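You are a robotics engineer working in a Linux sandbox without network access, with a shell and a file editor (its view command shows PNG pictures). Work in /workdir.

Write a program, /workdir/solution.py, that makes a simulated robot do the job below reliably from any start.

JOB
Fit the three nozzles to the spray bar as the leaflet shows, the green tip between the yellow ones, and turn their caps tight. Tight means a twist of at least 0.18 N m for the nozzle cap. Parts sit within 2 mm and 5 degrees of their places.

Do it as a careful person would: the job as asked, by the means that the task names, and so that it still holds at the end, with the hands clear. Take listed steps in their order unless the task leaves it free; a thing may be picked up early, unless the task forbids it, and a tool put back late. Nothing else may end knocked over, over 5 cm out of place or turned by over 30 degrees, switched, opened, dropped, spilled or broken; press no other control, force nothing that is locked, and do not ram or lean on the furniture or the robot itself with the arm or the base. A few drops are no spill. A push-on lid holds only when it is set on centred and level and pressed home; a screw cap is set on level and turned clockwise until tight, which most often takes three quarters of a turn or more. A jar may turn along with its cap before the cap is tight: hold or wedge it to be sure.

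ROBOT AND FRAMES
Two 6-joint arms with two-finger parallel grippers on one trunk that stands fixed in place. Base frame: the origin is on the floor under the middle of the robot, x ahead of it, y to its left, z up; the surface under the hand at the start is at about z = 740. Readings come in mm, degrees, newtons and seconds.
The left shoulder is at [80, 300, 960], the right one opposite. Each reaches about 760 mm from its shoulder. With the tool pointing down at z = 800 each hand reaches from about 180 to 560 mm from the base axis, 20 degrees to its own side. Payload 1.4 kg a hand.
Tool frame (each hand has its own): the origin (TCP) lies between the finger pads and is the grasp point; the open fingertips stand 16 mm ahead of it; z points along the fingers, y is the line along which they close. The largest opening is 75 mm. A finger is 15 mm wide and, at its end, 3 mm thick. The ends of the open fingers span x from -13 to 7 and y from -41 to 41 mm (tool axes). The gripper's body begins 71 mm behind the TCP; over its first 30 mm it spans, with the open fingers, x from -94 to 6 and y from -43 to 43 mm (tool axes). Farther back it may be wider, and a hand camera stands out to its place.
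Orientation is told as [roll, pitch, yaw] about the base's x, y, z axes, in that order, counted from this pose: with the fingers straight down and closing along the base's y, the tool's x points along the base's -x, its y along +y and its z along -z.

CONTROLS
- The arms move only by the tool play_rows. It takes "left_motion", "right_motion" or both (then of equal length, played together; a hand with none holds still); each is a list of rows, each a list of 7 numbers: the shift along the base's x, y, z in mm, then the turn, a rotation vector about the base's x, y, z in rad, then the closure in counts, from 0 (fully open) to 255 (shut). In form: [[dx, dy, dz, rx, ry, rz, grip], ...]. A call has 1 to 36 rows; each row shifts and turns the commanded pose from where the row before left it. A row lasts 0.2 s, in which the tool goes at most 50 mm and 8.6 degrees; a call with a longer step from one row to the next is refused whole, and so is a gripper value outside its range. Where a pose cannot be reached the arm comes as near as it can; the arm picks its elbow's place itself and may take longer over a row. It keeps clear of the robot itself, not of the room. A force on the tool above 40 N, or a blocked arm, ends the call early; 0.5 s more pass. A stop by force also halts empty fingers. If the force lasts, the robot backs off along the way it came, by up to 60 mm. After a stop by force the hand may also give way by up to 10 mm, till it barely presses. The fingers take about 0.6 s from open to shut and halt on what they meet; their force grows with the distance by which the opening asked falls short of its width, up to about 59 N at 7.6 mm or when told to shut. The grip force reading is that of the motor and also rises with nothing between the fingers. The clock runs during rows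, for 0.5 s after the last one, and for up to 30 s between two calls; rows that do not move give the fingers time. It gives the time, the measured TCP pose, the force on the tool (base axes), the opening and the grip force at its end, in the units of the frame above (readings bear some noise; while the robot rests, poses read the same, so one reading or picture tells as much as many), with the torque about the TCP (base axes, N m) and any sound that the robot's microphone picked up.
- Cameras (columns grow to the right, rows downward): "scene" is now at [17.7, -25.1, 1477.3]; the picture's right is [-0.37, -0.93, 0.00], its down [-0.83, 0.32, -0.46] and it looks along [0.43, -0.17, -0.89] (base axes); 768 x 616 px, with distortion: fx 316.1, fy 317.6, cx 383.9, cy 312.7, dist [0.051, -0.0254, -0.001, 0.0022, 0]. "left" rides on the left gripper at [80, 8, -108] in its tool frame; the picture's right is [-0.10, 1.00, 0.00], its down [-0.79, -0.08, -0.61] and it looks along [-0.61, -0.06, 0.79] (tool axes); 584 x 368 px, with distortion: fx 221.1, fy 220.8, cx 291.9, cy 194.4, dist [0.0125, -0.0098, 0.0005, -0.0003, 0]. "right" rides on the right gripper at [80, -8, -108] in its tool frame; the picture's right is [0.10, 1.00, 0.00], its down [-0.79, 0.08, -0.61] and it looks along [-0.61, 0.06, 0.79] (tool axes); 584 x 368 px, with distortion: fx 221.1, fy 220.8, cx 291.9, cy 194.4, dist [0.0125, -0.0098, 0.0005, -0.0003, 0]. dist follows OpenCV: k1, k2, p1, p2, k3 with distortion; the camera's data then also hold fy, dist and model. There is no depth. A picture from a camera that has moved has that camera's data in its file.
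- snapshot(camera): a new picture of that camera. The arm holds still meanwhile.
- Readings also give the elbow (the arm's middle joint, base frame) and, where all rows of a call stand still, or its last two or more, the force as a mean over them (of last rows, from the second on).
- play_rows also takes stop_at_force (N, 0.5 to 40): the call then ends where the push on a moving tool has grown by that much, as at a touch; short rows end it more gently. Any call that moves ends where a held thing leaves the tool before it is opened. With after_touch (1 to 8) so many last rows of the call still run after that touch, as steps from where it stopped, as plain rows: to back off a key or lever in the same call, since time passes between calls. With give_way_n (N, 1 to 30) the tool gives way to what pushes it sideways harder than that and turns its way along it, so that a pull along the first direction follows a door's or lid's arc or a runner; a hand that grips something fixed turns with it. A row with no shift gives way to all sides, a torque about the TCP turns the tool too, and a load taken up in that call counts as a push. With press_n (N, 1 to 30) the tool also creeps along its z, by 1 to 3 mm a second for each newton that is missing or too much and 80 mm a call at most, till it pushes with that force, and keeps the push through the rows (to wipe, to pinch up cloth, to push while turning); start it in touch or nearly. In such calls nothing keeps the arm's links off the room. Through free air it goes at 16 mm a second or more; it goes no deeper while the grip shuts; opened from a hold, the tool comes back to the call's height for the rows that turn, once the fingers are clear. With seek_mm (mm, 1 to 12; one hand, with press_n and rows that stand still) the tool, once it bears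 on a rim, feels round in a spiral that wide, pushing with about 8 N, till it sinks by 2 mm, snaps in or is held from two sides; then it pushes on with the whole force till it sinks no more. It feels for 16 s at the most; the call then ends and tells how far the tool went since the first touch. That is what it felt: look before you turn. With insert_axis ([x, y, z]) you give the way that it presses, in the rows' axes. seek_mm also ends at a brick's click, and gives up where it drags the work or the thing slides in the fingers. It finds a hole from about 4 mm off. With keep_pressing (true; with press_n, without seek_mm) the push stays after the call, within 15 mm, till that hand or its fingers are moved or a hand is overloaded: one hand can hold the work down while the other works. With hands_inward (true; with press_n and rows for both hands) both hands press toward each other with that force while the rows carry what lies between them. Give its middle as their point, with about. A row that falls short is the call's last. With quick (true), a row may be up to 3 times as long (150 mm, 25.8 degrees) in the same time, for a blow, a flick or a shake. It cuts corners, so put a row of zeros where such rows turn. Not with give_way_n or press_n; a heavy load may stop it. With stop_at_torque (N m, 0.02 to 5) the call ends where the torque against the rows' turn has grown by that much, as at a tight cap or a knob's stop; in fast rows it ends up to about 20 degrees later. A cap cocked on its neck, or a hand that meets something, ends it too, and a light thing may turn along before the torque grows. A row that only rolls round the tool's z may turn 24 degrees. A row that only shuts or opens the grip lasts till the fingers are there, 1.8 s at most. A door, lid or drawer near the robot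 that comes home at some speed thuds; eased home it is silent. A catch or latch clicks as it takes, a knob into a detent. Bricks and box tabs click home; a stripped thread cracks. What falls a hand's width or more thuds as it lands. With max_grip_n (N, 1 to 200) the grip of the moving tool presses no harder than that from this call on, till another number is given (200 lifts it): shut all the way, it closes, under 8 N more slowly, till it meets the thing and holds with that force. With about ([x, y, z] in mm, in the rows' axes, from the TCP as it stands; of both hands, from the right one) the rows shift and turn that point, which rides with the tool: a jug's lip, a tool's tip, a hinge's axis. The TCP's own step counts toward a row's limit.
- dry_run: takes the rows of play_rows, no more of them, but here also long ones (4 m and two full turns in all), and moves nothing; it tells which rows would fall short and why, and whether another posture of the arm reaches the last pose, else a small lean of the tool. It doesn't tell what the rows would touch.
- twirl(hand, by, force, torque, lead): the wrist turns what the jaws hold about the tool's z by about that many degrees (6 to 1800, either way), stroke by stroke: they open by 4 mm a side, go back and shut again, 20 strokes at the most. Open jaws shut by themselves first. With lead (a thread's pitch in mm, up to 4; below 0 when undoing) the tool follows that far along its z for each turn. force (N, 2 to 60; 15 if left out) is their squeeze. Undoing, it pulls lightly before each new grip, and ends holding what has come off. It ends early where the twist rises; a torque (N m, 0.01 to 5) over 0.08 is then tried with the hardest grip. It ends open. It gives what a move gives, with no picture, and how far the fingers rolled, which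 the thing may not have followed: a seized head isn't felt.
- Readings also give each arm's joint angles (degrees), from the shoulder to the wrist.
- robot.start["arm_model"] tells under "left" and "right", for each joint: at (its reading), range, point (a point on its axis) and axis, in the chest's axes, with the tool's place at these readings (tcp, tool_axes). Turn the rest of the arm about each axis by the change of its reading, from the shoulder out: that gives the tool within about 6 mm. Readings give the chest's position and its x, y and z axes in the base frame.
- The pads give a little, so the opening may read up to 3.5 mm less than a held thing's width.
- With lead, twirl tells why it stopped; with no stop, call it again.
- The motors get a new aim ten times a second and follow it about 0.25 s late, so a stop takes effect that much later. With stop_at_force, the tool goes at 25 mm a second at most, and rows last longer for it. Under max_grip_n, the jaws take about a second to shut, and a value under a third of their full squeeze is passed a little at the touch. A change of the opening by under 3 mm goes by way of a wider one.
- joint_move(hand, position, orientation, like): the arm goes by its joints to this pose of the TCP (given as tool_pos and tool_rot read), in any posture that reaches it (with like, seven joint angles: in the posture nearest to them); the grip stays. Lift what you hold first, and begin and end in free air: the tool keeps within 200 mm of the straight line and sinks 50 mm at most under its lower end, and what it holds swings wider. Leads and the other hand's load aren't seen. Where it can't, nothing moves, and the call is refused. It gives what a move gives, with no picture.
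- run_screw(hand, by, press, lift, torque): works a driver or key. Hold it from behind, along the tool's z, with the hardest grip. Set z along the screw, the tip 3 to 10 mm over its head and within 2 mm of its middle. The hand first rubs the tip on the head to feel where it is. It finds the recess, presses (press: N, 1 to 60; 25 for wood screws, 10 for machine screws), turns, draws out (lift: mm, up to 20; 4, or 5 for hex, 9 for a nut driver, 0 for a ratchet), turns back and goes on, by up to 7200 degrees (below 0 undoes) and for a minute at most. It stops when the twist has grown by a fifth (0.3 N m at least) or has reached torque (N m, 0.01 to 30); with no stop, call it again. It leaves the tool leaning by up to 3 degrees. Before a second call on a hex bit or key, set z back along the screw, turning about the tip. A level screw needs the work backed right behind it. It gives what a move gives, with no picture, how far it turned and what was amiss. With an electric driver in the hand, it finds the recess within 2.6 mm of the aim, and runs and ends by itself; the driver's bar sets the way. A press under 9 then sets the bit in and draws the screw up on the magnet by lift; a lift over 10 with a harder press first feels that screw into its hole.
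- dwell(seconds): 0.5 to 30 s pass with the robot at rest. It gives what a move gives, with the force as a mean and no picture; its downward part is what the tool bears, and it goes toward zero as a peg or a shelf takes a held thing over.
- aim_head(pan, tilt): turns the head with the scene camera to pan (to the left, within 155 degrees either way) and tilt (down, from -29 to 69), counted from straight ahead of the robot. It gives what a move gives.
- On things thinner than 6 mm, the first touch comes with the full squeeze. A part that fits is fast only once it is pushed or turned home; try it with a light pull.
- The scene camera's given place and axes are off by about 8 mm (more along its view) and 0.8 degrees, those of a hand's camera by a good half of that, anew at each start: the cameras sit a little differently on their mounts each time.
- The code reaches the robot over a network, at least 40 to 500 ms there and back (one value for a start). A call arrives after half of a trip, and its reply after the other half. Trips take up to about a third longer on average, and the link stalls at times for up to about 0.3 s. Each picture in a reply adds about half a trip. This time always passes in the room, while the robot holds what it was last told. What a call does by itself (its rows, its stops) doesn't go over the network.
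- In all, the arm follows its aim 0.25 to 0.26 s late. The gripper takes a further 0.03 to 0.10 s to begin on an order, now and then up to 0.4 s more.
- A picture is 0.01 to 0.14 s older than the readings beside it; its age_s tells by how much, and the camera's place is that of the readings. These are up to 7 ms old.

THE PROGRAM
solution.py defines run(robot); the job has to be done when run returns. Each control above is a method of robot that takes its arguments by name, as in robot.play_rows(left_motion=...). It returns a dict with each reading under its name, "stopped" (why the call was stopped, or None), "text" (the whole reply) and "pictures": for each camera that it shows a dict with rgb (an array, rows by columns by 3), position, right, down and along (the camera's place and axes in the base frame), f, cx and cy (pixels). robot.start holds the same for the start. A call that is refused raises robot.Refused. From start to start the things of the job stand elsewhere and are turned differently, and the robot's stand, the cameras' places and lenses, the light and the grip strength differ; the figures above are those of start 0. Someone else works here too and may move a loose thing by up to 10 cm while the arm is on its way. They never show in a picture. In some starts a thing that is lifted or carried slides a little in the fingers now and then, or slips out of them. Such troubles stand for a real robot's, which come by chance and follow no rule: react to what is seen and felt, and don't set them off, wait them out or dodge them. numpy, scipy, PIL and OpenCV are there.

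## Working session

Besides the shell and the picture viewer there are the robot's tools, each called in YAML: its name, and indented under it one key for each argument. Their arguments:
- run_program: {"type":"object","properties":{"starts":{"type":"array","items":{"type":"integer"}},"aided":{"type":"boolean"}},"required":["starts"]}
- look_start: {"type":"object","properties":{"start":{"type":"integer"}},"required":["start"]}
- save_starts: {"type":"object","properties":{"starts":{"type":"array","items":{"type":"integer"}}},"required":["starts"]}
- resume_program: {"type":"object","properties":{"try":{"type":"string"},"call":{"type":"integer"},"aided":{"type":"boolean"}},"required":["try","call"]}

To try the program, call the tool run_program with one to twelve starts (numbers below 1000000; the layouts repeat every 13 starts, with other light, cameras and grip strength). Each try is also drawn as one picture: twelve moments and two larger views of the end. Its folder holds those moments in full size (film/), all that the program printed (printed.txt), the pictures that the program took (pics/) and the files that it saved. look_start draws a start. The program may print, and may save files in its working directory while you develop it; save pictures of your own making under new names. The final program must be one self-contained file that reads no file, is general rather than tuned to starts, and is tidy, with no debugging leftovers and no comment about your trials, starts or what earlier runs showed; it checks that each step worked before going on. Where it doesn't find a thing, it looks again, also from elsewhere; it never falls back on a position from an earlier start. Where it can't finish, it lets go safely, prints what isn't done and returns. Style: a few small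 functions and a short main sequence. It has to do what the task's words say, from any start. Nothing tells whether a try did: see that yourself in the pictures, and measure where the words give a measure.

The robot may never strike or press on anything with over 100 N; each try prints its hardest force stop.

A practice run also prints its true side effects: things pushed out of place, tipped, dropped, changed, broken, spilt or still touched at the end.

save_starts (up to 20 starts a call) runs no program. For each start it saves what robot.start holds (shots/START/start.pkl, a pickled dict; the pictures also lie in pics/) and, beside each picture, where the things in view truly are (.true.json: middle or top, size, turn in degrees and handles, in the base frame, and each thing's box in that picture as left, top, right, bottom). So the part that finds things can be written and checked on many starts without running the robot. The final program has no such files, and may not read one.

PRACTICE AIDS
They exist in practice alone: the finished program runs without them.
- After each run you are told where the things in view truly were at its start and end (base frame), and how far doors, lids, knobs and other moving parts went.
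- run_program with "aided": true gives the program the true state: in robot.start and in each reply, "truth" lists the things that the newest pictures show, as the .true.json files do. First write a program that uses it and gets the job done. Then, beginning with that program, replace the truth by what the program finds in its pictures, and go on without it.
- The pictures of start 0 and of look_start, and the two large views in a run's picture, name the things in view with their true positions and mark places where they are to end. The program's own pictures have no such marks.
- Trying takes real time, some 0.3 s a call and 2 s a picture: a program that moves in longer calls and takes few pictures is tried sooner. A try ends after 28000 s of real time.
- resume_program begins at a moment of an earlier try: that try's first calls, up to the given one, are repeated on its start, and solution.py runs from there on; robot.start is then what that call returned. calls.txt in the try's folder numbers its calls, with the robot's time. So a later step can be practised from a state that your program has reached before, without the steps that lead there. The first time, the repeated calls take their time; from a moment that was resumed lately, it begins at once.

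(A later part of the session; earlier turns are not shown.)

```bash
cd /workdir/dev; sed -n 340,700p job.py; cat exp.py; cat band.py
```

```text
    sides = [np.where(turn == side, cost, np.inf) for side in np.unique(turn)]
    return cost.min(), [poses[side.argmin()] for side in sorted(sides, key=min) if np.isfinite(side.min())][:3]


def take_stations(room, arm, index):
    """Brings the load over a socket and the other hand's camera beside it; tells the yaw it chose."""
    mouth, other = room.socket(index)[:3, 3], room.other(arm)
    poses = np.array([holding_poses(arm, mouth + height * Z, YAWS) for height in (arm.load.kind.depth, 32)])
    cost = room.varied(strain(room, arm, poses, 3.0, without=mouth).max(0))
    options = [(watch_poses(room, arm, poses[0, k], mouth), k) for k in np.argsort(cost)[:7] if np.isfinite(cost[k])]
    options = [(cost[k] + far, k, watches) for (far, watches), k in options if watches]
    if not options:
        raise Trouble(f"the {arm.side} hand cannot bring the {arm.load.kind.name} to its socket")
    _, k, watches = min(options, key=lambda option: option[0])
    log("stations", _, YAWS[k] / DEG, watches[0][:3, 3])
    room.travel(arm, poses[1, k])
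    other.jaws(0)
    for watch in watches:
        room.travel(other, watch)
        if room.look(other, by_bar=True).placed:
            return YAWS[k]
    raise Trouble(f"the {other.side} camera does not find the bar")


def placed_view(room, arm):
    """A hand's picture, set right by the bar in it."""
    view = room.look(arm, by_bar=True)
    if not view.placed:
        raise Trouble(f"the {arm.side} camera does not find the bar")
    return view


def station_views(room, arm):
    """The pictures of the hand that works at a socket and of the one that has stayed beside it."""
    return [placed_view(room, arm), room.look(room.other(arm))]


def measure(room, arm, index, degrees):
    """Learns from both hands' cameras how the load sits in the hand; tells where the socket's mouth is for the arm."""
    views, kind, bar = station_views(room, arm), arm.load.kind, [(room.bar_shape(), room.bar)]
    held = arm.to_bar @ arm.tool @ arm.load.pose
    start = search_outline(kind.shape, kind.tint, views[0], held, spread(3, degrees), 14, others=bar).pose
    fit = fit_outline(kind.shape, kind.tint, views, held, spread(4, degrees), start, bar, (8, 6, 4, 3, 2, 2))
    room.robot.note("measure", views=[(v.pose, v.hidden) for v in views], pose=fit.pose, bar=room.bar, kind=kind.name)
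    log("   load", fit.share, int(fit.met), (inv(room.socket(index)) @ fit.pose)[:3, 3], fit.pose[:2, 2] / DEG, "moved", gap(fit.pose, held)[:3], truth(room, fit.pose[:3, 3]))
    if arm.opening < 7 or not present(views[0], kind, fit):
        raise Trouble(f"the {kind.name} is not in the hand as it was picked")
    arm.load.pose = inv(arm.to_bar @ arm.tool) @ fit.pose
    return apply(inv(arm.to_bar), room.socket(index)[:3, 3])


def seated_height(room, views, kind, index, guess):
    """The height of a part's foot over its socket's mouth; infinite unless it is there, centred and level."""
    socket = room.socket(index)
    if kind is STRAINER:      # it sinks in, so its colour must show in the mouth and nowhere above
        reaches = [[np.linalg.norm(views[0].on_level(pixel, socket[2, 3]) - socket[:3, 3]) for pixel in pixels]
                   for pixels in views[0].blobs(kind) if len(pixels) > 8]
        reach = [np.percentile(far, 95) for far in reaches if min(far) < 7]
        log("   seat reach", np.array(reach))
        return kind.seat if reach and max(reach) < 11.5 else np.inf
    fit = fit_outline(kind.shape, kind.tint, views, socket @ frame(guess * Z), spread((1, 1, 3), 3),
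                      others=[(room.bar_shape(), room.bar)])
    part = Part(kind, inv(socket) @ fit.pose)
    log("   seat fit", fit.share, fit.met, part.centre - kind.height / 2 * Z, fit.pose[:2, 2] / DEG)
    if fit.share < 0.45 or np.hypot(*part.centre[:2]) > 2.6 or part.pose[2, 2] < np.cos(6 * DEG):
        return np.inf
    if kind is CAP:
        tip = Part(STEPS[1][index], socket @ frame(STEPS[1][index].seat * Z))
        log("   nose", np.array([view.coverage(tip.kind, tip.rims()[tip.rims()[:, 2] > SOCKET_TOP + 9]) for view in views]))
    return part.centre[2] - kind.height / 2


def twist(arm, start, about, angle, sink, **options):
    """Turns the tool clockwise from a pose, about the vertical through a point, sinking meanwhile."""
    shares = np.linspace(0, 1, int(abs(angle) / (7 * DEG)) + 2)[1:]
    poses = [shifted(turned(start, -angle * share * Z, about), -sink * share * Z) for share in shares]
    return arm.follow(arm.chain.inverse(np.array(poses))[0], 200, **options)


def line_up(room, arm, index, yaw):
    """Rehearses the stroke into a socket, ending just above it, until it runs true; tells where the mouth is."""
    mouth = measure(room, arm, index, 2.5)
    for rehearsal in range(6):
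        miss = arm.lower(holding_poses(arm, mouth + 7 * Z, yaw), 25, mouth)
        log("   miss", miss, truth(room, mouth))
        if rehearsal == 0:
            mouth = measure(room, arm, index, 0.3)
        elif np.hypot(*miss[:2]) < 0.6 + 0.3 * rehearsal:
            break
    return mouth


def insert(room, arm, index):
    """Lines the load up with a socket, lowers it in, lets go and checks that it sits."""
    kind = arm.load.kind
    room.unsure = kind, index
    yaw = take_stations(room, arm, index)
    for _ in range(4):
        mouth = line_up(room, arm, index, yaw)
        miss = arm.lower(holding_poses(arm, mouth + (kind.depth - 4) * Z, yaw), 36 - kind.depth, mouth, free=False)
        log("   down", miss, truth(room, mouth))
        if miss[2] < 5.8:
            break
        arm.slide(shifted(arm.tool, 20 * Z))
    else:
        raise Trouble(f"the {kind.name} does not go in")
    arm.release(kind.opening)
    if seated_height(room, station_views(room, arm), kind, index, kind.depth) > kind.depth + 3.2:
        raise Trouble(f"the {kind.name} does not sit in its socket")
    log("  seated", truth(room, mouth))
    room.fitted[index].append(kind)
    room.unsure = None


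def review(room):
    """Looks whether a part that was lost or let go at a socket sits there, and takes it off if it is perched."""
    kind, index = room.unsure
    room.survey()
    part = Part(kind, room.socket(index) @ frame(-3 * Z))
    views = views_of(room, part.centre)
    if not all(view.placed for view in views):
        raise Trouble("the bar does not show clearly")
    if seated_height(room, views, kind, index, max(kind.depth - 2, kind.seat)) < kind.depth + 3.2:
        room.fitted[index].append(kind)
    elif identify(room, part, views) and np.hypot(*apply(inv(room.socket(index)), part.centre)[:2]) < 15:
        deliver(room, part, index)
    room.unsure = None
    log("review", kind.name, index, len(room.fitted[index]), truth(room, part.centre))


def deliver(room, part, index):
    """Picks a part and fits it, or sets it down where and how it can be fitted from."""
    choice = plan(room, part, index)
    if not choice:
        return shove(room, part)
    arm, yaw, tilt, fitter = choice
    pick(room, arm, part, yaw, tilt)
    if fitter:
        set_down(room, arm, fitter)
    else:
        insert(room, arm, index)


# ---------------------------------------------------------------- turning a cap tight

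def widest_sweep(room, index):
    """The arm, tilt, first yaw and angle of the widest stroke that can turn a cap."""
    options = []
    for arm in room.arms:
        for tilt, cost in zip(TILTS, room.varied(berths(room, arm, CAP, index).T)):
            for first, last in itertools.combinations(range(len(YAWS)), 2):
                if last - first < 15 and np.isfinite(cost[first:last + 1]).all():
                    merit = (last - first) / 3 - cost[first:last + 1].max() - 3 * abs(tilt - 38 * DEG)
                    options.append((merit, arm, tilt, YAWS[last], YAWS[last] - YAWS[first]))
    if not options:
        raise Trouble("no hand can turn the cap")
    return max(options, key=lambda option: option[0])[1:]


def cap_height(room, arm, index, yaws, tilt, guess):
    """Looks at a cap from above these yaws and tells its height on the socket."""
    views = []
    for yaw in yaws:
        room.travel(arm, grasp_poses(Part(CAP, room.socket(index) @ frame(32 * Z)), yaw, tilt))
        views.append(placed_view(room, arm))
    return seated_height(room, views, CAP, index, guess)


def snug(arm, start, about, sweep):
    """Twists on in small steps with the hardest grip; tells whether the cap resists well beyond what tight means."""
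    arm.jaws(0, max_grip_n=200)
    for angle in np.arange(3 * DEG, min(sweep, 48 * DEG), 3 * DEG):
        arm.go([arm.chain.inverse(turned(start, -angle * Z, about))[0]], 150)
        log("   snug", angle / DEG, arm.torque)
        if arm.torque > 0.6:
            break
    return arm.torque > 0.45


def tighten(room, index):
    """Turns a cap stroke by stroke until it resists, makes it snug, and checks that it has come right down."""
    arm, tilt, first, sweep = widest_sweep(room, index)
    middle = first - sweep / 2
    room.park(room.other(arm))
    arm.jaws(CAP.opening)
    height = cap_height(room, arm, index, (first - sweep, middle), tilt, CAP.depth - 2)
    log("tighten", arm.side, tilt / DEG, first / DEG, sweep / DEG, height)
    if height > CAP.depth + 2.5:
        room.fitted[index].remove(CAP)
        room.unsure = CAP, index
        raise Trouble("the cap is not on its socket")
    mouth, resists, tight = apply(inv(arm.to_bar), room.socket(index)[:3, 3]), False, False

    def grasp(yaw):
        return grasp_poses(Part(CAP, frame(mouth + max(height, CAP.seat) * Z)), yaw, tilt)

    arm.lower(grasp(middle), 30, mouth)
    for _ in range(int(1800 * DEG / sweep) + 3):
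        now = first + wrapped(yaw_of(arm.tool) - first)
        twist(arm, grasp(now), mouth, now - first, 0)
        if resists:
            resists, tight = False, snug(arm, grasp(first), mouth, sweep)
        else:
            arm.jaws(0, max_grip_n=40)
            resists = twist(arm, grasp(first), mouth, sweep, 2.5, stop_at_torque=0.3) or arm.torque > 0.35
        height -= THREAD_PITCH * wrapped(first - yaw_of(arm.tool)) / (2 * np.pi)
        log("  stroke", arm.opening, wrapped(first - yaw_of(arm.tool)) / DEG, arm.torque, arm.reply[arm.side + "_contact_force"], str(resists)[:60], truth(room, mouth)[-28:])
        arm.jaws(CAP.opening)
        if tight:
            break
    arm.slide(shifted(arm.tool, 40 * Z), 60)
    if not tight or cap_height(room, arm, index, (first, middle), tilt, CAP.seat) > CAP.seat + 1.5:
        raise Trouble("the cap has not come tight")
    log("  tight", truth(room, mouth))
    room.tight[index] = True


# ---------------------------------------------------------------- the job

def search(room, kinds):
    """Looks with the hands' cameras, first along the bar, for a part that the head does not see."""
    spots = [apply(room.bar, (x, y, -70)) for x, y in zip(*grid((32, -10), (55, -55, 138, -138)))]
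    spots += [np.array([x, y, TABLE + 40]) for x, y in zip(*grid((620, 400), (0, -250, 250, -500, 500)))]
    for spot in spots:
        try:
            seen = [part for view in views_of(room, spot) for part in room.spot_parts(view)]
        except Trouble:
            continue
        found = [part for part in seen if part.kind in kinds and room.tries(part) < 4]
        if found:
            room.parts.append(min(found, key=lambda part: np.linalg.norm(part.centre - spot)))
            return


def choose(room, wanted):
    """The part that has been tried least, and the socket for it; parts and sockets pair off from left to right."""
    options = []
    for kind in set(wanted.values()):
        sockets = [index for index in wanted if wanted[index] is kind]
        parts = sorted((part for part in room.parts if part.kind is kind), key=lambda part: -part.centre[1])
        options += zip(parts, sockets + sockets[-1:] * len(parts))
    if not options:
        raise Trouble("no " + " or ".join({kind.name for kind in wanted.values()}) + " is to be found")
    return min(options, key=lambda option: (room.tries(option[0]) // 2, option[1]))


def advance(room, step):
    """Takes one part of a step to its socket, or one move nearer to it."""
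    room.survey()
    wanted = {index: kind for index, kind in enumerate(step) if kind not in room.fitted[index]}
    if all(room.tries(part) % 5 == 4 for part in room.parts if part.kind in wanted.values()):
        search(room, wanted.values())
    part, index = choose(room, wanted)
    stubborn = room.tries(part) % 3 == 2 and room.by_bar(part.centre)
    room.tried.append((part.kind, part.centre))
    if stubborn:
        shove(room, part)
    elif identify(room, part, views_of(room, part.centre)):
        deliver(room, part, index)
    else:
        sockets = [index for index in wanted if wanted[index] is part.kind]
        room.unsure = part.kind, min(sockets, key=lambda index: np.linalg.norm(room.socket(index)[:3, 3] - part.centre))
        raise Trouble(f"the {part.kind.name} is no longer where it was")


def recover(room):
    """Gets both hands clear after a mishap and puts down what they hold."""
    for arm in room.arms:
        arm.play([arm.command] * 5)
        if arm.load is None or arm.opening < 7:
            arm.load = None
            arm.jaws(min(arm.opening + 20, 75))
        if room.clearance(arm, arm.q) < 25:
            arm.follow([arm.chain.inverse(shifted(arm.tool, 40 * Z))[0]], 60)
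    for arm in room.arms:
        if arm.load:
            set_down(room, arm, arm)


def left_to_do(room):
    """What is not done yet, in words."""
    places = ("left", "middle", "right")
    return ([f"fit the {places[k]} {step[k].name}" for step in STEPS for k in range(3) if step[k] not in room.fitted[k]]
            + [f"tighten the {places[k]} cap" for k in range(3) if not room.tight[k]])


def next_move(room):
    """Does the next thing in the leaflet's order."""
    steps = [step for step in STEPS if any(kind not in fitted for kind, fitted in zip(step, room.fitted))]
    if not room.calibrated:
        room.calibrate()
    elif room.unsure:
        review(room)
    elif steps:
        advance(room, steps[0])
    else:
        tighten(room, room.tight.index(False))


def attempt(room, move, *arguments):
    """Tells whether a move went well, and says why if it did not."""
    try:
        move(room, *arguments)
    except (Trouble, room.robot.Refused) as trouble:
        print("Setback:", trouble)
        log("TROUBLE", trouble)
        return False
    return True


def work(room):
    fewest = np.inf
    while left_to_do(room) and room.setbacks < 20:
        if not attempt(room, next_move):
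            any(attempt(room, recover) for _ in range(3))
        room.setbacks = 0 if len(left_to_do(room)) < fewest else room.setbacks + 1
        fewest = min(fewest, len(left_to_do(room)))
    attempt(room, Room.park, *room.arms)
    print("Not done: " + ", ".join(left_to_do(room)) if left_to_do(room) else "All three nozzles are fitted and tight.")
# dev harness: checkpoints before each main step
import job,pickle,copyreg,os,time,core
from job import *
from log import Logged
def _kind(name):return {k.name:k for k in KINDS}[name]
copyreg.pickle(Kind,lambda k:(_kind,(k.name,)))
def save(room,tag,args):
    r=room.robot;room.robot=None
    for a in room.arms:a.robot=None
    pickle.dump((room,tag,args),open(f'ck{r._n}_{tag}.pkl','wb'))
    log(f'== {tag} call {r._n} wall {time.time()-T0:.0f} cpu {time.process_time():.0f}')
    room.robot=r
    for a in room.arms:a.robot=r
T0=time.time()
def hook(name):
    f=getattr(job,name)
    def g(room,*args):save(room,name,args);return f(room,*args)
    setattr(job,name,g)
for n in ('advance','insert','tighten','recover','review'):hook(n)
def restore(robot,run,call):
    import glob
    room,tag,args=pickle.load(open(glob.glob(f'/workdir/runs/{run}/ck{call}_*.pkl')[0],'rb'));room.robot=robot=Logged(robot);robot._n=call
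    for a in room.arms:a.robot=robot
    return room,args
def run(robot):job.work(Room(Logged(robot)))
# offline: which places along the bar can a finger push a part out of, with any orientation of the hand?
from tplan import *
room=world(22);room.parts=[];room.holder=None;room.leaflet=None;B=room.bar[:3,3]
S=4
gx,gy=np.arange(-64,81,S),np.arange(-24,165,S)
# distance field
v=1.5;ax=[np.arange(-260,200,v),np.arange(-240,400,v),np.arange(0,130,v)]
P=np.stack(np.meshgrid(*ax,indexing='ij'),-1)+(B[0],B[1],TABLE)
sol=room.solids()[:-1]
F=np.stack([distance(sol,p) for p in P]).astype(np.float32);del P
def field(p):
    i=np.round((p-(-260,-240,0))/v).astype(int);ok=((i>=0)&(i<F.shape)).all(-1);i=np.clip(i,0,np.array(F.shape)-1)
    return np.where(ok,F[i[...,0],i[...,1],i[...,2]],99)
G=np.stack(np.meshgrid(gx,gy,[0],indexing='ij'),-1)[:,:,0].astype(float)
D=[(1,0),(1,1),(0,1),(-1,1),(-1,0),(-1,-1),(0,-1),(1,-1)]
r,h=float(sys.argv[1]),float(sys.argv[2]);margin=float(sys.argv[3])
partfree=field(G+(0,0,h-min(r,h/2)))>min(r,h/2)-1
edges={}
def sh(m,dx,dy):
    o=np.zeros_like(m);n,k=m.shape
    o[max(-dx,0):n-max(dx,0),max(-dy,0):k-max(dy,0)]=m[max(dx,0):n-max(-dx,0),max(dy,0):k-max(-dy,0)];return o
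reach=np.zeros((8,)+partfree.shape,int);who={}
for opening in (0,75):
  f=FINGER+(0,opening/2,0,0);balls=np.vstack([f,f*(1,-1,1,1),HAND])
  for yaw in np.arange(-90,91,15):
    for tilt in (20,30,40,50,55,60,65):
      for roll in (-105,-90,-75,-60,-45,-30,0,30,45,60,75,90,105):
        R=heading(yaw*DEG,tilt*DEG)@rot(roll*DEG*Z);p=balls[:,:3]@R.T;rad=balls[:,3]
        ends=[0,1,2,len(f),len(f)+1,len(f)+2];k=ends[np.argmin(p[ends,2])];mid=1+len(f)*(k>2)
        off=-p[mid]*(1,1,0)+(0,0,3.0-p[k,2]);p=p+off
        if (p[:,2]-rad).min()<0:continue
        if not any(a.chain.inverse(frame(off+(B[0],B[1]+55,TABLE),R))[1] for a in room.arms):continue
        clear=lambda d:(field(G[:,:,None]+p+d)-rad).min(-1)>margin
        free=clear(0)
        ahead=np.array([np.cos(yaw*DEG),np.sin(yaw*DEG),0])
        ways=[Z,-ahead];entry=[np.all([free]+[clear(w*s) for s in (5,10,16,24,33,44,56)],0) for w in ways]
        for n,(dx,dy) in enumerate(D):
            d=unit(np.array([dx,dy,0.]));L=S*np.hypot(dx,dy)
            # the first touch must be with the finger's end
            def hit(q,lift):
                c=p+lift;z=np.maximum(c[:,2]-h,0);e=np.sqrt(np.maximum(rad**2-z**2,0))
                return ((np.hypot(*(c-q)[:,:2].T)<e+r)&(z<rad)).any()
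            touch=max(s for s in np.arange(0,80,1.) if s==0 or hit(s*d,0))
            if touch>r+13:continue
            back=int(np.ceil((touch+3)/L));t=int(round(touch/L))
            ok=np.zeros_like(free)
            for w,e in zip(ways,entry):
                if not any(hit(back*L*d,w*s) for s in (5,10,16,24,33,44,56)):ok|=sh(e,-back*dx,-back*dy)
            ok&=partfree
            for s in range(-back,20):
                ok=ok&sh(free,s*dx,s*dy)
                if s+t>0:
                    ok&=sh(partfree,(s+t)*dx,(s+t)*dy)
                    better=ok&(reach[n]<s+t);reach[n][better]=s+t
                    for ij in np.argwhere(better):who[(n,*ij)]=(opening,yaw,tilt,roll)
                if not ok.any():break
X_,Y_=G[...,0],G[...,1];dy=np.abs((Y_+55)%110-55)
good=(X_<=-34)|((X_<=-24)&(dy>36))|(X_>=56)|((X_>=44)&(dy>28))|((X_>=36)&(dy>48))
level=np.where(good,0,9)
for it in range(1,4):
    for n,(dx,dy) in enumerate(D):
        for s in range(1,25):level=np.where((reach[n]>=s)&sh(level==it-1,s*dx,s*dy)&(level>it),it,level)
print(sys.argv[1:])
for i,x in enumerate(gx):
    if -36<=x<=56:print(f'{x:4d}',''.join('#' if not partfree[i,j] else '.123     X'[level[i,j]] for j,y in enumerate(gy) if 0<=y<=156))
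pickle.dump((reach,who,level,gx,gy,good),open(f'/tmp/band{sys.argv[1]}_{sys.argv[3]}.pkl','wb'))
```

run_program:
  starts: [53,54,55,56,57,60,62,63,64,69,73,75]
  aided: true

```text
start 53: the program ran to its end; ended at 1522 s after 702 calls; force stops 0; side effects: none; picture: runs/020_start53/film.png
truly, at the start (base frame, mm): blue strainer middle [689.0, 301.0, 753.0], turned 129.0 degrees; yellow nozzle tip middle [461.0, 157.0, 747.0], turned -179.0 degrees; blue strainer middle [380.0, 144.0, 753.0], turned 99.0 degrees; green nozzle tip middle [458.0, 305.0, 757.0], turned -92.0 degrees; blue strainer middle [359.0, -10.0, 753.0], turned -107.0 degrees; yellow nozzle tip middle [492.0, 136.0, 749.0], turned -103.0 degrees; nozzle cap middle [371.0, -334.0, 748.0], turned -83.0 degrees; nozzle cap middle [511.0, -586.0, 748.0], turned 126.0 degrees; nozzle cap middle [458.0, -293.0, 748.0], turned 6.0 degrees; nozzle parts holder middle [488.0, 254.0, 749.0], turned -92.0 degrees
truly, at the end (base frame, mm): yellow nozzle tip middle [540.0, 10.0, 829.0], turned -73.0 degrees; green nozzle tip middle [540.0, -101.0, 829.0], turned -131.0 degrees; yellow nozzle tip middle [540.0, -210.0, 829.0], turned -141.0 degrees; nozzle cap middle [540.0, -100.0, 821.0], turned -77.0 degrees; nozzle cap middle [540.0, -210.0, 821.0], turned 141.0 degrees; nozzle cap middle [540.0, 10.0, 821.0], turned 12.0 degrees; nozzle parts holder middle [488.0, 254.0, 749.0], turned -92.0 degrees
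All three nozzles are fitted and tight.

start 54: the program ran to its end; ended at 1452 s after 726 calls; force stops 0; side effects: none; picture: runs/020_start54/film.png
truly, at the start (base frame, mm): blue strainer middle [480.0, 185.0, 753.0], turned -137.0 degrees; yellow nozzle tip middle [581.0, 294.0, 757.0], turned -62.0 degrees; blue strainer middle [663.0, 396.0, 747.0], turned 124.0 degrees; green nozzle tip middle [396.0, 308.0, 749.0], turned 110.0 degrees; blue strainer middle [443.0, 138.0, 753.0], turned 169.0 degrees; yellow nozzle tip middle [604.0, 250.0, 757.0], turned -62.0 degrees; nozzle cap middle [384.0, -278.0, 748.0], turned -95.0 degrees; nozzle cap middle [442.0, -409.0, 748.0], turned -5.0 degrees; nozzle cap middle [470.0, -251.0, 748.0], turned -108.0 degrees
truly, at the end (base frame, mm): yellow nozzle tip middle [540.0, 60.0, 829.0], turned -84.0 degrees; green nozzle tip middle [540.0, -50.0, 829.0], turned 71.0 degrees; yellow nozzle tip middle [540.0, -160.0, 829.0], turned -109.0 degrees; nozzle cap middle [540.0, -50.0, 821.0], turned -97.0 degrees; nozzle cap middle [540.0, -160.0, 821.0], turned -4.0 degrees; nozzle cap middle [540.0, 60.0, 821.0], turned -104.0 degrees; nozzle parts holder middle [608.0, 309.0, 749.0], turned -62.0 degrees
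All three nozzles are fitted and tight.

start 55: the program ran to its end; ended at 1490 s after 720 calls; force stops 0; side effects: none; picture: runs/020_start55/film.png
truly, at the start (base frame, mm): blue strainer middle [491.0, -55.0, 753.0], turned 43.0 degrees; yellow nozzle tip middle [562.0, 206.0, 757.0], turned -93.0 degrees; blue strainer middle [686.0, 26.0, 753.0], turned -42.0 degrees; green nozzle tip middle [379.0, 170.0, 749.0], turned -147.0 degrees; blue strainer middle [474.0, -132.0, 753.0], turned -155.0 degrees; yellow nozzle tip middle [493.0, -15.0, 749.0], turned -91.0 degrees; nozzle cap middle [397.0, -440.0, 748.0], turned -97.0 degrees; nozzle cap middle [609.0, -596.0, 748.0], turned -124.0 degrees; nozzle cap middle [458.0, -362.0, 748.0], turned 81.0 degrees; nozzle parts holder middle [594.0, 204.0, 749.0], turned -93.0 degrees
truly, at the end (base frame, mm): yellow nozzle tip middle [540.0, -40.0, 829.0], turned -116.0 degrees; green nozzle tip middle [540.0, -150.0, 829.0], turned 176.0 degrees; yellow nozzle tip middle [540.0, -261.0, 829.0], turned -100.0 degrees; nozzle cap middle [540.0, -150.0, 821.0], turned -85.0 degrees; nozzle cap middle [540.0, -260.0, 821.0], turned -111.0 degrees; nozzle cap middle [540.0, -40.0, 821.0], turned 94.0 degrees
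Setback: the blue strainer is no longer where it was
Setback: the cap has not come tight
All three nozzles are fitted and tight.

start 56: the program ran to its end; ended at 1192 s after 648 calls; force stops 0; side effects: none; picture: runs/020_start56/film.png
truly, at the start (base frame, mm): blue strainer middle [627.0, 8.0, 753.0], turned 45.0 degrees; yellow nozzle tip middle [353.0, 98.0, 757.0], turned -155.0 degrees; blue strainer middle [512.0, 285.0, 753.0], turned -42.0 degrees; green nozzle tip middle [414.0, 331.0, 749.0], turned -85.0 degrees; blue strainer middle [580.0, -37.0, 753.0], turned -22.0 degrees; yellow nozzle tip middle [360.0, 45.0, 757.0], turned -10.0 degrees; nozzle cap middle [429.0, -427.0, 748.0], turned 22.0 degrees; nozzle cap middle [369.0, -491.0, 748.0], turned 12.0 degrees; nozzle cap middle [532.0, -402.0, 748.0], turned -95.0 degrees; nozzle parts holder middle [372.0, 124.0, 749.0], turned -74.0 degrees
truly, at the end (base frame, mm): yellow nozzle tip middle [540.0, 9.0, 829.0], turned 178.0 degrees; green nozzle tip middle [540.0, -100.0, 829.0], turned -123.0 degrees; yellow nozzle tip middle [540.0, -210.0, 829.0], turned -51.0 degrees; nozzle cap middle [540.0, -100.0, 821.0], turned 48.0 degrees; nozzle cap middle [540.0, -210.0, 821.0], turned 33.0 degrees; nozzle cap middle [540.0, 10.0, 821.0], turned -69.0 degrees
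Setback: the blue strainer is no longer where it was
All three nozzles are fitted and tight.

start 57: the program ran to its end; ended at 1299 s after 745 calls; force stops 0; side effects: none; picture: runs/020_start57/film.png
truly, at the start (base frame, mm): blue strainer middle [507.0, 160.0, 759.0], turned -177.0 degrees; yellow nozzle tip middle [362.0, 246.0, 757.0], turned -87.0 degrees; blue strainer middle [400.0, 111.0, 753.0], turned 164.0 degrees; green nozzle tip middle [363.0, 444.0, 749.0], turned 89.0 degrees; blue strainer middle [506.0, 47.0, 753.0], turned -171.0 degrees; yellow nozzle tip middle [349.0, 186.0, 759.0], turned 60.0 degrees; nozzle cap middle [377.0, -248.0, 748.0], turned -15.0 degrees; nozzle cap middle [385.0, -381.0, 748.0], turned 27.0 degrees; nozzle cap middle [452.0, -195.0, 748.0], turned 18.0 degrees; nozzle parts holder middle [394.0, 248.0, 749.0], turned -87.0 degrees; spray bar leaflet middle [715.0, -102.0, 873.0], turned -84.0 degrees
truly, at the end (base frame, mm): yellow nozzle tip middle [540.0, 110.0, 829.0], turned -90.0 degrees; green nozzle tip middle [540.0, 0.0, 829.0], turned 34.0 degrees; yellow nozzle tip middle [540.0, -110.0, 829.0], turned 19.0 degrees; nozzle cap middle [540.0, 0.0, 821.0], turned -16.0 degrees; nozzle cap middle [540.0, -110.0, 821.0], turned 33.0 degrees; nozzle cap middle [540.0, 110.0, 821.0], turned 22.0 degrees; nozzle parts holder middle [394.0, 248.0, 749.0], turned -87.0 degrees
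Setback: the yellow tip does not go in
All three nozzles are fitted and tight.

start 60: the program ran to its end; ended at 1391 s after 741 calls; force stops 0; side effects: none; picture: runs/020_start60/film.png
truly, at the start (base frame, mm): blue strainer middle [380.0, 6.0, 753.0], turned 0.0 degrees; yellow nozzle tip middle [463.0, 185.0, 757.0], turned -90.0 degrees; blue strainer middle [472.0, -112.0, 753.0], turned -83.0 degrees; green nozzle tip middle [474.0, 322.0, 749.0], turned -33.0 degrees; blue strainer middle [511.0, -74.0, 753.0], turned 28.0 degrees; yellow nozzle tip middle [343.0, -2.0, 749.0], turned -65.0 degrees; nozzle cap middle [497.0, -350.0, 748.0], turned -114.0 degrees; nozzle cap middle [481.0, -543.0, 748.0], turned 155.0 degrees; nozzle cap middle [550.0, -428.0, 748.0], turned -108.0 degrees; nozzle parts holder middle [495.0, 185.0, 749.0], turned -90.0 degrees
truly, at the end (base frame, mm): yellow nozzle tip middle [540.0, -40.0, 829.0], turned -116.0 degrees; green nozzle tip middle [540.0, -150.0, 829.0], turned -80.0 degrees; yellow nozzle tip middle [540.0, -260.0, 829.0], turned -103.0 degrees; nozzle cap middle [540.0, -40.0, 821.0], turned -145.0 degrees; nozzle cap middle [540.0, -260.0, 821.0], turned 160.0 degrees; nozzle cap middle [540.0, -150.0, 821.0], turned -110.0 degrees
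Setback: something is in the way of the right hand
Setback: the right camera does not find the bar
Setback: the right camera does not find the bar
All three nozzles are fitted and tight.

start 62: the program ran to its end; ended at 1254 s after 688 calls; force stops 0; side effects: none; picture: runs/020_start62/film.png
truly, at the start (base frame, mm): blue strainer middle [437.0, 244.0, 753.0], turned 50.0 degrees; yellow nozzle tip middle [493.0, 358.0, 757.0], turned -92.0 degrees; blue strainer middle [468.0, 72.0, 753.0], turned 12.0 degrees; green nozzle tip middle [519.0, 463.0, 747.0], turned -36.0 degrees; blue strainer middle [501.0, 130.0, 753.0], turned 17.0 degrees; yellow nozzle tip middle [375.0, 170.0, 749.0], turned 60.0 degrees; nozzle cap middle [417.0, -171.0, 748.0], turned 51.0 degrees; nozzle cap middle [465.0, -353.0, 748.0], turned 67.0 degrees; nozzle cap middle [637.0, -306.0, 748.0], turned 26.0 degrees; nozzle parts holder middle [525.0, 357.0, 749.0], turned -92.0 degrees; spray bar leaflet middle [717.0, -19.0, 873.0], turned -101.0 degrees
truly, at the end (base frame, mm): yellow nozzle tip middle [540.0, 110.0, 829.0], turned -123.0 degrees; green nozzle tip middle [540.0, 0.0, 829.0], turned -50.0 degrees; yellow nozzle tip middle [540.0, -110.0, 829.0], turned 31.0 degrees; nozzle cap middle [540.0, 110.0, 821.0], turned 54.0 degrees; nozzle cap middle [540.0, -110.0, 821.0], turned 81.0 degrees; nozzle cap middle [540.0, 0.0, 821.0], turned 35.0 degrees; nozzle parts holder middle [524.0, 357.0, 749.0], turned -92.0 degrees
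Setback: the blue strainer is no longer where it was
All three nozzles are fitted and tight.

start 63: the program ran to its end; ended at 1433 s after 750 calls; force stops 0; side effects: none; picture: runs/020_start63/film.png
truly, at the start (base frame, mm): blue strainer middle [501.0, 44.0, 753.0], turned -38.0 degrees; yellow nozzle tip middle [534.0, 424.0, 757.0], turned -105.0 degrees; blue strainer middle [436.0, 89.0, 753.0], turned 71.0 degrees; green nozzle tip middle [544.0, 529.0, 747.0], turned -6.0 degrees; blue strainer middle [607.0, 161.0, 753.0], turned 46.0 degrees; yellow nozzle tip middle [505.0, 358.0, 757.0], turned -81.0 degrees; nozzle cap middle [481.0, -109.0, 748.0], turned -104.0 degrees; nozzle cap middle [497.0, -249.0, 748.0], turned -119.0 degrees; nozzle cap middle [629.0, -211.0, 748.0], turned 176.0 degrees
truly, at the end (base frame, mm): yellow nozzle tip middle [540.0, 210.0, 829.0], turned -128.0 degrees; green nozzle tip middle [540.0, 100.0, 829.0], turned -142.0 degrees; yellow nozzle tip middle [540.0, -10.0, 829.0], turned -120.0 degrees; nozzle cap middle [540.0, 210.0, 821.0], turned -92.0 degrees; nozzle cap middle [540.0, -10.0, 821.0], turned -121.0 degrees; nozzle cap middle [540.0, 100.0, 821.0], turned -165.0 degrees; nozzle parts holder middle [564.0, 416.0, 749.0], turned -105.0 degrees
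Setback: the cap is no longer where it was
All three nozzles are fitted and tight.

start 64: the program ran to its end; ended at 1692 s after 860 calls; force stops 0; side effects: none; picture: runs/020_start64/film.png
truly, at the start (base frame, mm): blue strainer middle [486.0, -12.0, 753.0], turned -108.0 degrees; yellow nozzle tip middle [405.0, 252.0, 757.0], turned -62.0 degrees; blue strainer middle [628.0, 187.0, 753.0], turned 12.0 degrees; green nozzle tip middle [382.0, 296.0, 757.0], turned -62.0 degrees; blue strainer middle [433.0, -159.0, 753.0], turned 124.0 degrees; yellow nozzle tip middle [468.0, 37.0, 749.0], turned -102.0 degrees; nozzle cap middle [472.0, -384.0, 748.0], turned -106.0 degrees; nozzle cap middle [341.0, -353.0, 748.0], turned 68.0 degrees; nozzle cap middle [673.0, -377.0, 748.0], turned -79.0 degrees; nozzle parts holder middle [433.0, 267.0, 749.0], turned -62.0 degrees
truly, at the end (base frame, mm): yellow nozzle tip middle [540.0, 10.0, 829.0], turned -87.0 degrees; green nozzle tip middle [540.0, -100.0, 829.0], turned -97.0 degrees; yellow nozzle tip middle [540.0, -210.0, 829.0], turned -133.0 degrees; nozzle cap middle [540.0, -210.0, 821.0], turned -108.0 degrees; nozzle cap middle [540.0, 10.0, 821.0], turned 93.0 degrees; nozzle cap middle [540.0, -100.0, 821.0], turned -73.0 degrees; nozzle parts holder middle [433.0, 267.0, 749.0], turned -62.0 degrees
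Setback: the left camera does not find the bar
Setback: the left camera does not find the bar
Setback: the left camera does not find the bar
Setback: the left camera does not find the bar
Setback: the left camera does not find the bar
Setback: the left camera does not find the bar
Setback: the left camera does not find the bar
Setback: the left camera does not find the bar
All three nozzles are fitted and tight.

start 69: the program ran to its end; ended at 1128 s after 646 calls; force stops 0; side effects: none; picture: runs/020_start69/film.png
truly, at the start (base frame, mm): blue strainer middle [627.0, 8.0, 753.0], turned 45.0 degrees; yellow nozzle tip middle [353.0, 98.0, 757.0], turned -155.0 degrees; blue strainer middle [512.0, 285.0, 753.0], turned -42.0 degrees; green nozzle tip middle [414.0, 331.0, 749.0], turned -85.0 degrees; blue strainer middle [580.0, -37.0, 753.0], turned -22.0 degrees; yellow nozzle tip middle [360.0, 45.0, 757.0], turned -10.0 degrees; nozzle cap middle [429.0, -427.0, 748.0], turned 22.0 degrees; nozzle cap middle [369.0, -491.0, 748.0], turned 12.0 degrees; nozzle cap middle [532.0, -402.0, 748.0], turned -95.0 degrees; nozzle parts holder middle [372.0, 124.0, 749.0], turned -74.0 degrees
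truly, at the end (base frame, mm): yellow nozzle tip middle [540.0, 10.0, 829.0], turned 179.0 degrees; green nozzle tip middle [540.0, -100.0, 829.0], turned -123.0 degrees; yellow nozzle tip middle [540.0, -210.0, 829.0], turned -50.0 degrees; nozzle cap middle [540.0, -100.0, 821.0], turned 44.0 degrees; nozzle cap middle [540.0, -210.0, 821.0], turned 40.0 degrees; nozzle cap middle [540.0, 10.0, 821.0], turned -75.0 degrees
All three nozzles are fitted and tight.

start 73: the program ran to its end; ended at 969 s after 555 calls; force stops 6, the hardest at 40 N; side effects: none; picture: runs/020_start73/film.png
truly, at the start (base frame, mm): blue strainer middle [380.0, 6.0, 753.0], turned 0.0 degrees; yellow nozzle tip middle [463.0, 185.0, 757.0], turned -90.0 degrees; blue strainer middle [472.0, -112.0, 753.0], turned -83.0 degrees; green nozzle tip middle [474.0, 322.0, 749.0], turned -33.0 degrees; blue strainer middle [511.0, -74.0, 753.0], turned 28.0 degrees; yellow nozzle tip middle [343.0, -2.0, 749.0], turned -65.0 degrees; nozzle cap middle [497.0, -350.0, 748.0], turned -114.0 degrees; nozzle cap middle [481.0, -543.0, 748.0], turned 155.0 degrees; nozzle cap middle [550.0, -428.0, 748.0], turned -108.0 degrees; nozzle parts holder middle [495.0, 185.0, 749.0], turned -90.0 degrees
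truly, at the end (base frame, mm): blue strainer middle [540.0, -40.0, 806.0], turned -2.0 degrees; yellow nozzle tip middle [463.0, 185.0, 757.0], turned -90.0 degrees; blue strainer middle [540.0, -260.0, 806.0], turned -83.0 degrees; green nozzle tip middle [474.0, 322.0, 749.0], turned -33.0 degrees; blue strainer middle [510.0, -69.0, 753.0], turned 27.0 degrees; yellow nozzle tip middle [343.0, -2.0, 749.0], turned -65.0 degrees; nozzle cap middle [497.0, -350.0, 748.0], turned -114.0 degrees; nozzle cap middle [481.0, -543.0, 748.0], turned 155.0 degrees; nozzle cap middle [550.0, -428.0, 748.0], turned -108.0 degrees
Setback: something is in the way of the right hand
Setback: something is in the way of the right hand
Setback: the blue strainer is no longer where it was
Setback: the blue strainer is no longer where it was
Setback: the blue strainer is no longer where it was
Setback: no hand can look there
Setback: no hand can look there
Setback: the blue strainer is no longer where it was
Setback: no hand can look there
Setback: no hand can look there
Setback: no hand can look there
Setback: no hand can look there
Setback: something is in the way of the right hand
Setback: something is in the way of the right hand
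Setback: the blue strainer is no longer where it was
Setback: the right arm did not get there: stopped in row 3 (right hand): the force on the tool passed its limit at 40 N (the readings are from after the stop); the commanded pose is now the measured one
Setback: something is in the way of the right hand
Setback: the right arm did not get there: stopped in row 3 (right hand): the force on the tool passed its limit at 40 N (the readings are from after the stop); the commanded pose is now the measured one
Setback: no hand can look there
Not done: fit the middle blue strainer, fit the left yellow tip, fit the middle green tip, fit the right yellow tip, fit the left cap, fit the middle cap, fit the right cap, tighten the left cap, tighten the middle cap, tighten the right cap

start 75: the program ran to its end; ended at 1216 s after 665 calls; force stops 0; side effects: none; picture: runs/020_start75/film.png
truly, at the start (base frame, mm): blue strainer middle [437.0, 244.0, 753.0], turned 50.0 degrees; yellow nozzle tip middle [493.0, 358.0, 757.0], turned -92.0 degrees; blue strainer middle [468.0, 72.0, 753.0], turned 12.0 degrees; green nozzle tip middle [519.0, 463.0, 747.0], turned -36.0 degrees; blue strainer middle [501.0, 130.0, 753.0], turned 17.0 degrees; yellow nozzle tip middle [375.0, 170.0, 749.0], turned 60.0 degrees; nozzle cap middle [417.0, -171.0, 748.0], turned 51.0 degrees; nozzle cap middle [465.0, -353.0, 748.0], turned 67.0 degrees; nozzle cap middle [637.0, -306.0, 748.0], turned 26.0 degrees; nozzle parts holder middle [525.0, 357.0, 749.0], turned -92.0 degrees
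truly, at the end (base frame, mm): yellow nozzle tip middle [540.0, 109.0, 829.0], turned -122.0 degrees; green nozzle tip middle [540.0, 0.0, 829.0], turned -44.0 degrees; yellow nozzle tip middle [540.0, -110.0, 829.0], turned 30.0 degrees; nozzle cap middle [540.0, 110.0, 821.0], turned 57.0 degrees; nozzle cap middle [540.0, -110.0, 821.0], turned 76.0 degrees; nozzle cap middle [540.0, 0.0, 821.0], turned 34.0 degrees; nozzle parts holder middle [525.0, 357.0, 749.0], turned -92.0 degrees
All three nozzles are fitted and tight.
```

```bash
cd /workdir; cat dev/rep.sh; grep -v "^sight\|   bar" runs/020_start73/dev.txt | cut -c1-190 | sed -n 1,150p
```

```text
#!/bin/bash
# rep.sh run-dir grep-pattern
grep -v ^sight /workdir/runs/$1/dev.txt | grep -E "$2" | sed -E 's/\.0([],> ])/\1/g; s/ +/ /g; s/nozzle/cap/g; s/, /,/g' | cut -c1-${3:-170}
misfit [0.59 1.01 0.81 1.15 0.82 0.53] [ 544.78 -157.27  823.5 ]
== advance call 50 wall 156 cpu 9
inspect blue strainer 0.98 [384.96   0.69 753.65] [-0.  0.  1.] <blue s [380.0, 6.0, 753.0] t0 y0.0>
plan blue strainer [384.96   0.69 753.65] -> 0 1.24 right 37.5 40.0 True
   cover blu 0.5 0.88
  seen 0.88 [386.22   4.8  753.77]
  pick 15 [  3.5    3.39 -34.15] [0. 0. 0.] 47.27
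   cover blu 0.38 0.73
  seen 0.73 [385.68   4.98 754.72]
  pick 0 [ -0.54   0.83 -14.9 ] [ 0.29 -0.14  0.64] 25.68
   cover blu 0.29 0.43
  seen 0.43 [385.29   4.87 755.36]
  pick 0 [-1.29  0.    0.35] [0.76 0.36 0.86] 16.4
  width 15.7 [ 8.49 -0.34 15.03] <blue s [380.0, 6.0, 754.0] t1 y-1.0>
== insert call 70 wall 216 cpu 15
stations 1.73 30.0 [431.76   5.29 895.58]
   load 0.42 53 [ 0.45  1.84 32.08] [-0.87 -1.49] moved [ 3.03  1.77 -2.08] <blue s [535.0, -41.0, 871.0] t1 y-8.0>
   cover blu 0.42 0.42
   miss [ 0.26 -0.41 -0.47] <blue s [536.0, -46.0, 846.0] t2 y-8.0>
   load 0.45 55 [ 1.23 -3.17  5.54] [ 0.09 -0.07] moved [ 0.03  0.11 -0.42] <blue s [536.0, -46.0, 845.0] t3 y-8.0>
   cover blu 0.51 0.45
   miss [1.61 0.64 0.64] <blue s [536.0, -42.0, 848.0] t3 y-8.0>
   miss [-0.03 -0.65  0.36] <blue s [535.0, -43.0, 848.0] t3 y-8.0>
   down [3.41 1.86 4.56] <blue s [539.0, -41.0, 830.0] t2 y-8.0>
   seat reach [8.29]
  seated <blue s [540.0, -40.0, 806.0] t0 y-2.0>
== advance call 91 wall 283 cpu 17
inspect blue strainer 0.82 [516.8  -79.99 753.  ] [-0.  0.  1.] <blue s [511.0, -74.0, 753.0] t0 y28.0>
plan blue strainer [516.8  -79.99 753.  ] -> 1 2.18 right 22.5 50.0 True
   cover blu 0.51 0.88
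  seen 0.88 [519.95 -79.78 751.96]
  pick 15 [  2.66   3.59 -24.84] [0. 0. 0.] 18.25
   cover blu 0.45 0.65
  seen 0.65 [519.77 -80.46 752.82]
  pick 0 [  2.41   1.21 -15.59] [-0.72 -0.93 -0.07] 4.74
TROUBLE something is in the way of the right hand
== recover call 110 wall 354 cpu 24
== advance call 115 wall 376 cpu 24
inspect blue strainer 0.83 [516.57 -80.09 752.9 ] [ 0.01 -0.02  1.  ] <blue s [511.0, -74.0, 753.0] t0 y28.0>
plan blue strainer [516.57 -80.09 752.9 ] -> 1 2.24 right 22.5 55.0 True
   cover blu 0.53 0.82
  seen 0.82 [519.21 -79.53 752.64]
  pick 15 [  0.82   3.81 -26.37] [0. 0. 0.] 18.51
   cover blu 0.39 0.34
  seen 0.34 [520.26 -81.1  752.48]
  pick 0 [  4.42   2.13 -10.27] [-2.54 -1.86 -3.  ] 5.19
TROUBLE something is in the way of the right hand
== recover call 132 wall 454 cpu 32
== advance call 137 wall 472 cpu 32
inspect blue strainer 1.0 [ 478.34 -117.13  753.04] [-0.   -0.01  1.  ] <blue s [472.0, -112.0, 753.0] t0 y-83.0>
plan blue strainer [ 478.34 -117.13  753.04] -> 2 1.28 right 22.5 35.0 True
   cover blu 0.57 0.91
  seen 0.91 [ 478.26 -115.42  753.47]
  pick 15 [ -0.24   2.35 -27.5 ] [0. 0. 0.] 35.92
   cover blu 0.51 0.85
  seen 0.85 [ 478.18 -115.35  753.14]
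  pick 0 [ -0.56   1.18 -16.27] [ 0.63 -0.61  0.71] 26.49
   cover blu 0.36 0.43
  seen 0.43 [ 478.05 -114.95  753.57]
  pick 0 [ 0.02 -0.3   0.74] [ 0.43 -0.14  0.48] 21.88
  width 15.8 [ 5.79 -0.85 16.07] <blue s [472.0, -111.0, 754.0] t1 y-83.0>
== insert call 157 wall 554 cpu 38
stations 1.96 22.5 [ 437.32 -200.24  895.58]
   load 0.64 70 [-2.43 -1.49 34.04] [-0.61  1.3 ] moved [-1.88 -1.09  1.2 ] <blue s [537.0, -261.0, 871.0] t1 y-83.0>
   cover blu 0.42 0.64
   miss [ 0.52 -0.71  0.04] <blue s [540.0, -262.0, 844.0] t1 y-83.0>
   load 0.64 66 [ 0.36 -1.55  7.34] [-0.4 -0.4] moved [ 0.08  0.22 -0.04] <blue s [540.0, -262.0, 844.0] t1 y-83.0>
   cover blu 0.46 0.64
   miss [ 0.38 -0.55  0.53] <blue s [540.0, -261.0, 845.0] t1 y-83.0>
   down [0.75 1.66 3.3 ] <blue s [540.0, -259.0, 826.0] t1 y-83.0>
   seat reach [8.4]
  seated <blue s [540.0, -260.0, 806.0] t0 y-83.0>
== advance call 176 wall 627 cpu 40
  shoves left 2.5 0.0 55.0 1 1 [-23.4   83.97 -49.  ]
  shoves right 2.76 7.5 50.0 1 1 [-24.44  83.89 -49.  ]
  shove [-1.08  0.1  -0.36] [-1.9, 0.4, 2.6]
  shove [-2.   -0.75 -0.71] [-3.4, 0.1, 1.4]
  shove [-2.06 -2.29 -1.22] [-2.8, -0.9, 0.7]
== advance call 191 wall 683 cpu 45
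inspect blue strainer 0.86 [516.48 -77.4  752.81] [-0.02 -0.    1.  ] <blue s [510.0, -71.0, 753.0] t0 y27.0>
plan blue strainer [516.48 -77.4  752.81] -> 1 2.48 right 30.0 50.0 True
   cover blu 0.58 0.92
  seen 0.92 [519.7  -77.07 751.56]
  pick 15 [ -1.01   3.17 -29.7 ] [0. 0. 0.] 18.64
   cover blu 0.48 0.48
  seen 0.48 [519.58 -76.65 751.84]
  pick 0 [ -1.13   1.39 -16.53] [ 1.18 -0.02  1.  ] 1.38
   cover blu 0.43 0.56
  seen 0.56 [520.03 -77.41 751.98]
  pick 0 [  0.55   0.56 -11.78] [ 0.8  -0.84  4.  ] 1.41
   cover blu 0.34 0.33
TROUBLE the blue strainer is no longer where it was
== recover call 212 wall 760 cpu 53
== advance call 217 wall 771 cpu 53
inspect blue strainer 0.88 [515.61 -77.35 752.92] [-0.   -0.03  1.  ] <blue s [510.0, -71.0, 753.0] t0 y27.0>
plan blue strainer [515.61 -77.35 752.92] -> 1 2.48 right 30.0 55.0 True
   cover blu 0.55 0.79
  seen 0.79 [518.65 -77.78 752.42]
  pick 15 [  1.79   2.99 -27.55] [0. 0. 0.] 19.26
   cover blu 0.42 0.5
  seen 0.5 [519.04 -78.71 752.5 ]
  pick 0 [ -1.66  -0.41 -13.54] [0.05 0.   0.33] 1.99
   cover blu 0.35 0.31
TROUBLE the blue strainer is no longer where it was
== recover call 240 wall 856 cpu 61
== advance call 245 wall 866 cpu 61
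TROUBLE the blue strainer is no longer where it was
== recover call 261 wall 919 cpu 65
== review call 265 wall 926 cpu 65
   seat reach []
review blue strainer 1 0 
== advance call 274 wall 951 cpu 67
TROUBLE no hand can look there
== recover call 283 wall 975 cpu 69
== advance call 287 wall 981 cpu 69
TROUBLE no hand can look there
== recover call 296 wall 1008 cpu 72
== advance call 300 wall 1013 cpu 72
inspect blue strainer 0.86 [516.05 -77.6  753.07] [-0.01 -0.01  1.  ] <blue s [510.0, -71.0, 753.0] t0 y27.0>
plan blue strainer [516.05 -77.6  753.07] -> 1 2.6 right 30.0 45.0 True
   cover blu 0.56 0.89
  seen 0.89 [518.71 -77.73 751.91]
  pick 15 [  1.72   3.3  -23.95] [0. 0. 0.] 16.71
   cover blu 0.48 0.76
  seen 0.76 [519.09 -77.13 752.26]
  pick 0 [  0.64   1.07 -15.8 ] [ 0.18 -0.63  0.37] 2.92
   cover blu 0.34 0.3
TROUBLE the blue strainer is no longer where it was
== recover call 323 wall 1079 cpu 80
== advance call 328 wall 1087 cpu 80
TROUBLE no hand can look there
== recover call 337 wall 1112 cpu 83
== advance call 341 wall 1118 cpu 83
TROUBLE no hand can look there
== recover call 350 wall 1144 cpu 86
== advance call 354 wall 1150 cpu 86
TROUBLE no hand can look there
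== recover call 363 wall 1178 cpu 88
== advance call 367 wall 1183 cpu 88
TROUBLE no hand can look there
== recover call 376 wall 1208 cpu 91
== advance call 380 wall 1214 cpu 91
inspect blue strainer 0.96 [517.72 -78.4  752.36] [-0.03  0.    1.  ] <blue s [510.0, -71.0, 753.0] t0 y27.0>
plan blue strainer [517.72 -78.4  752.36] -> 1 3.61 right 22.5 55.0 True
   cover blu 0.53 0.86
  seen 0.86 [518.99 -77.83 752.33]
  pick 15 [ -0.09  -0.03 -28.19] [0. 0. 0.] 19.22
   cover blu 0.4 0.39
  seen 0.39 [519.59 -79.09 752.61]
  pick 0 [  2.39   3.18 -10.71] [-1.76 -1.42 -2.3 ] 3.67
```

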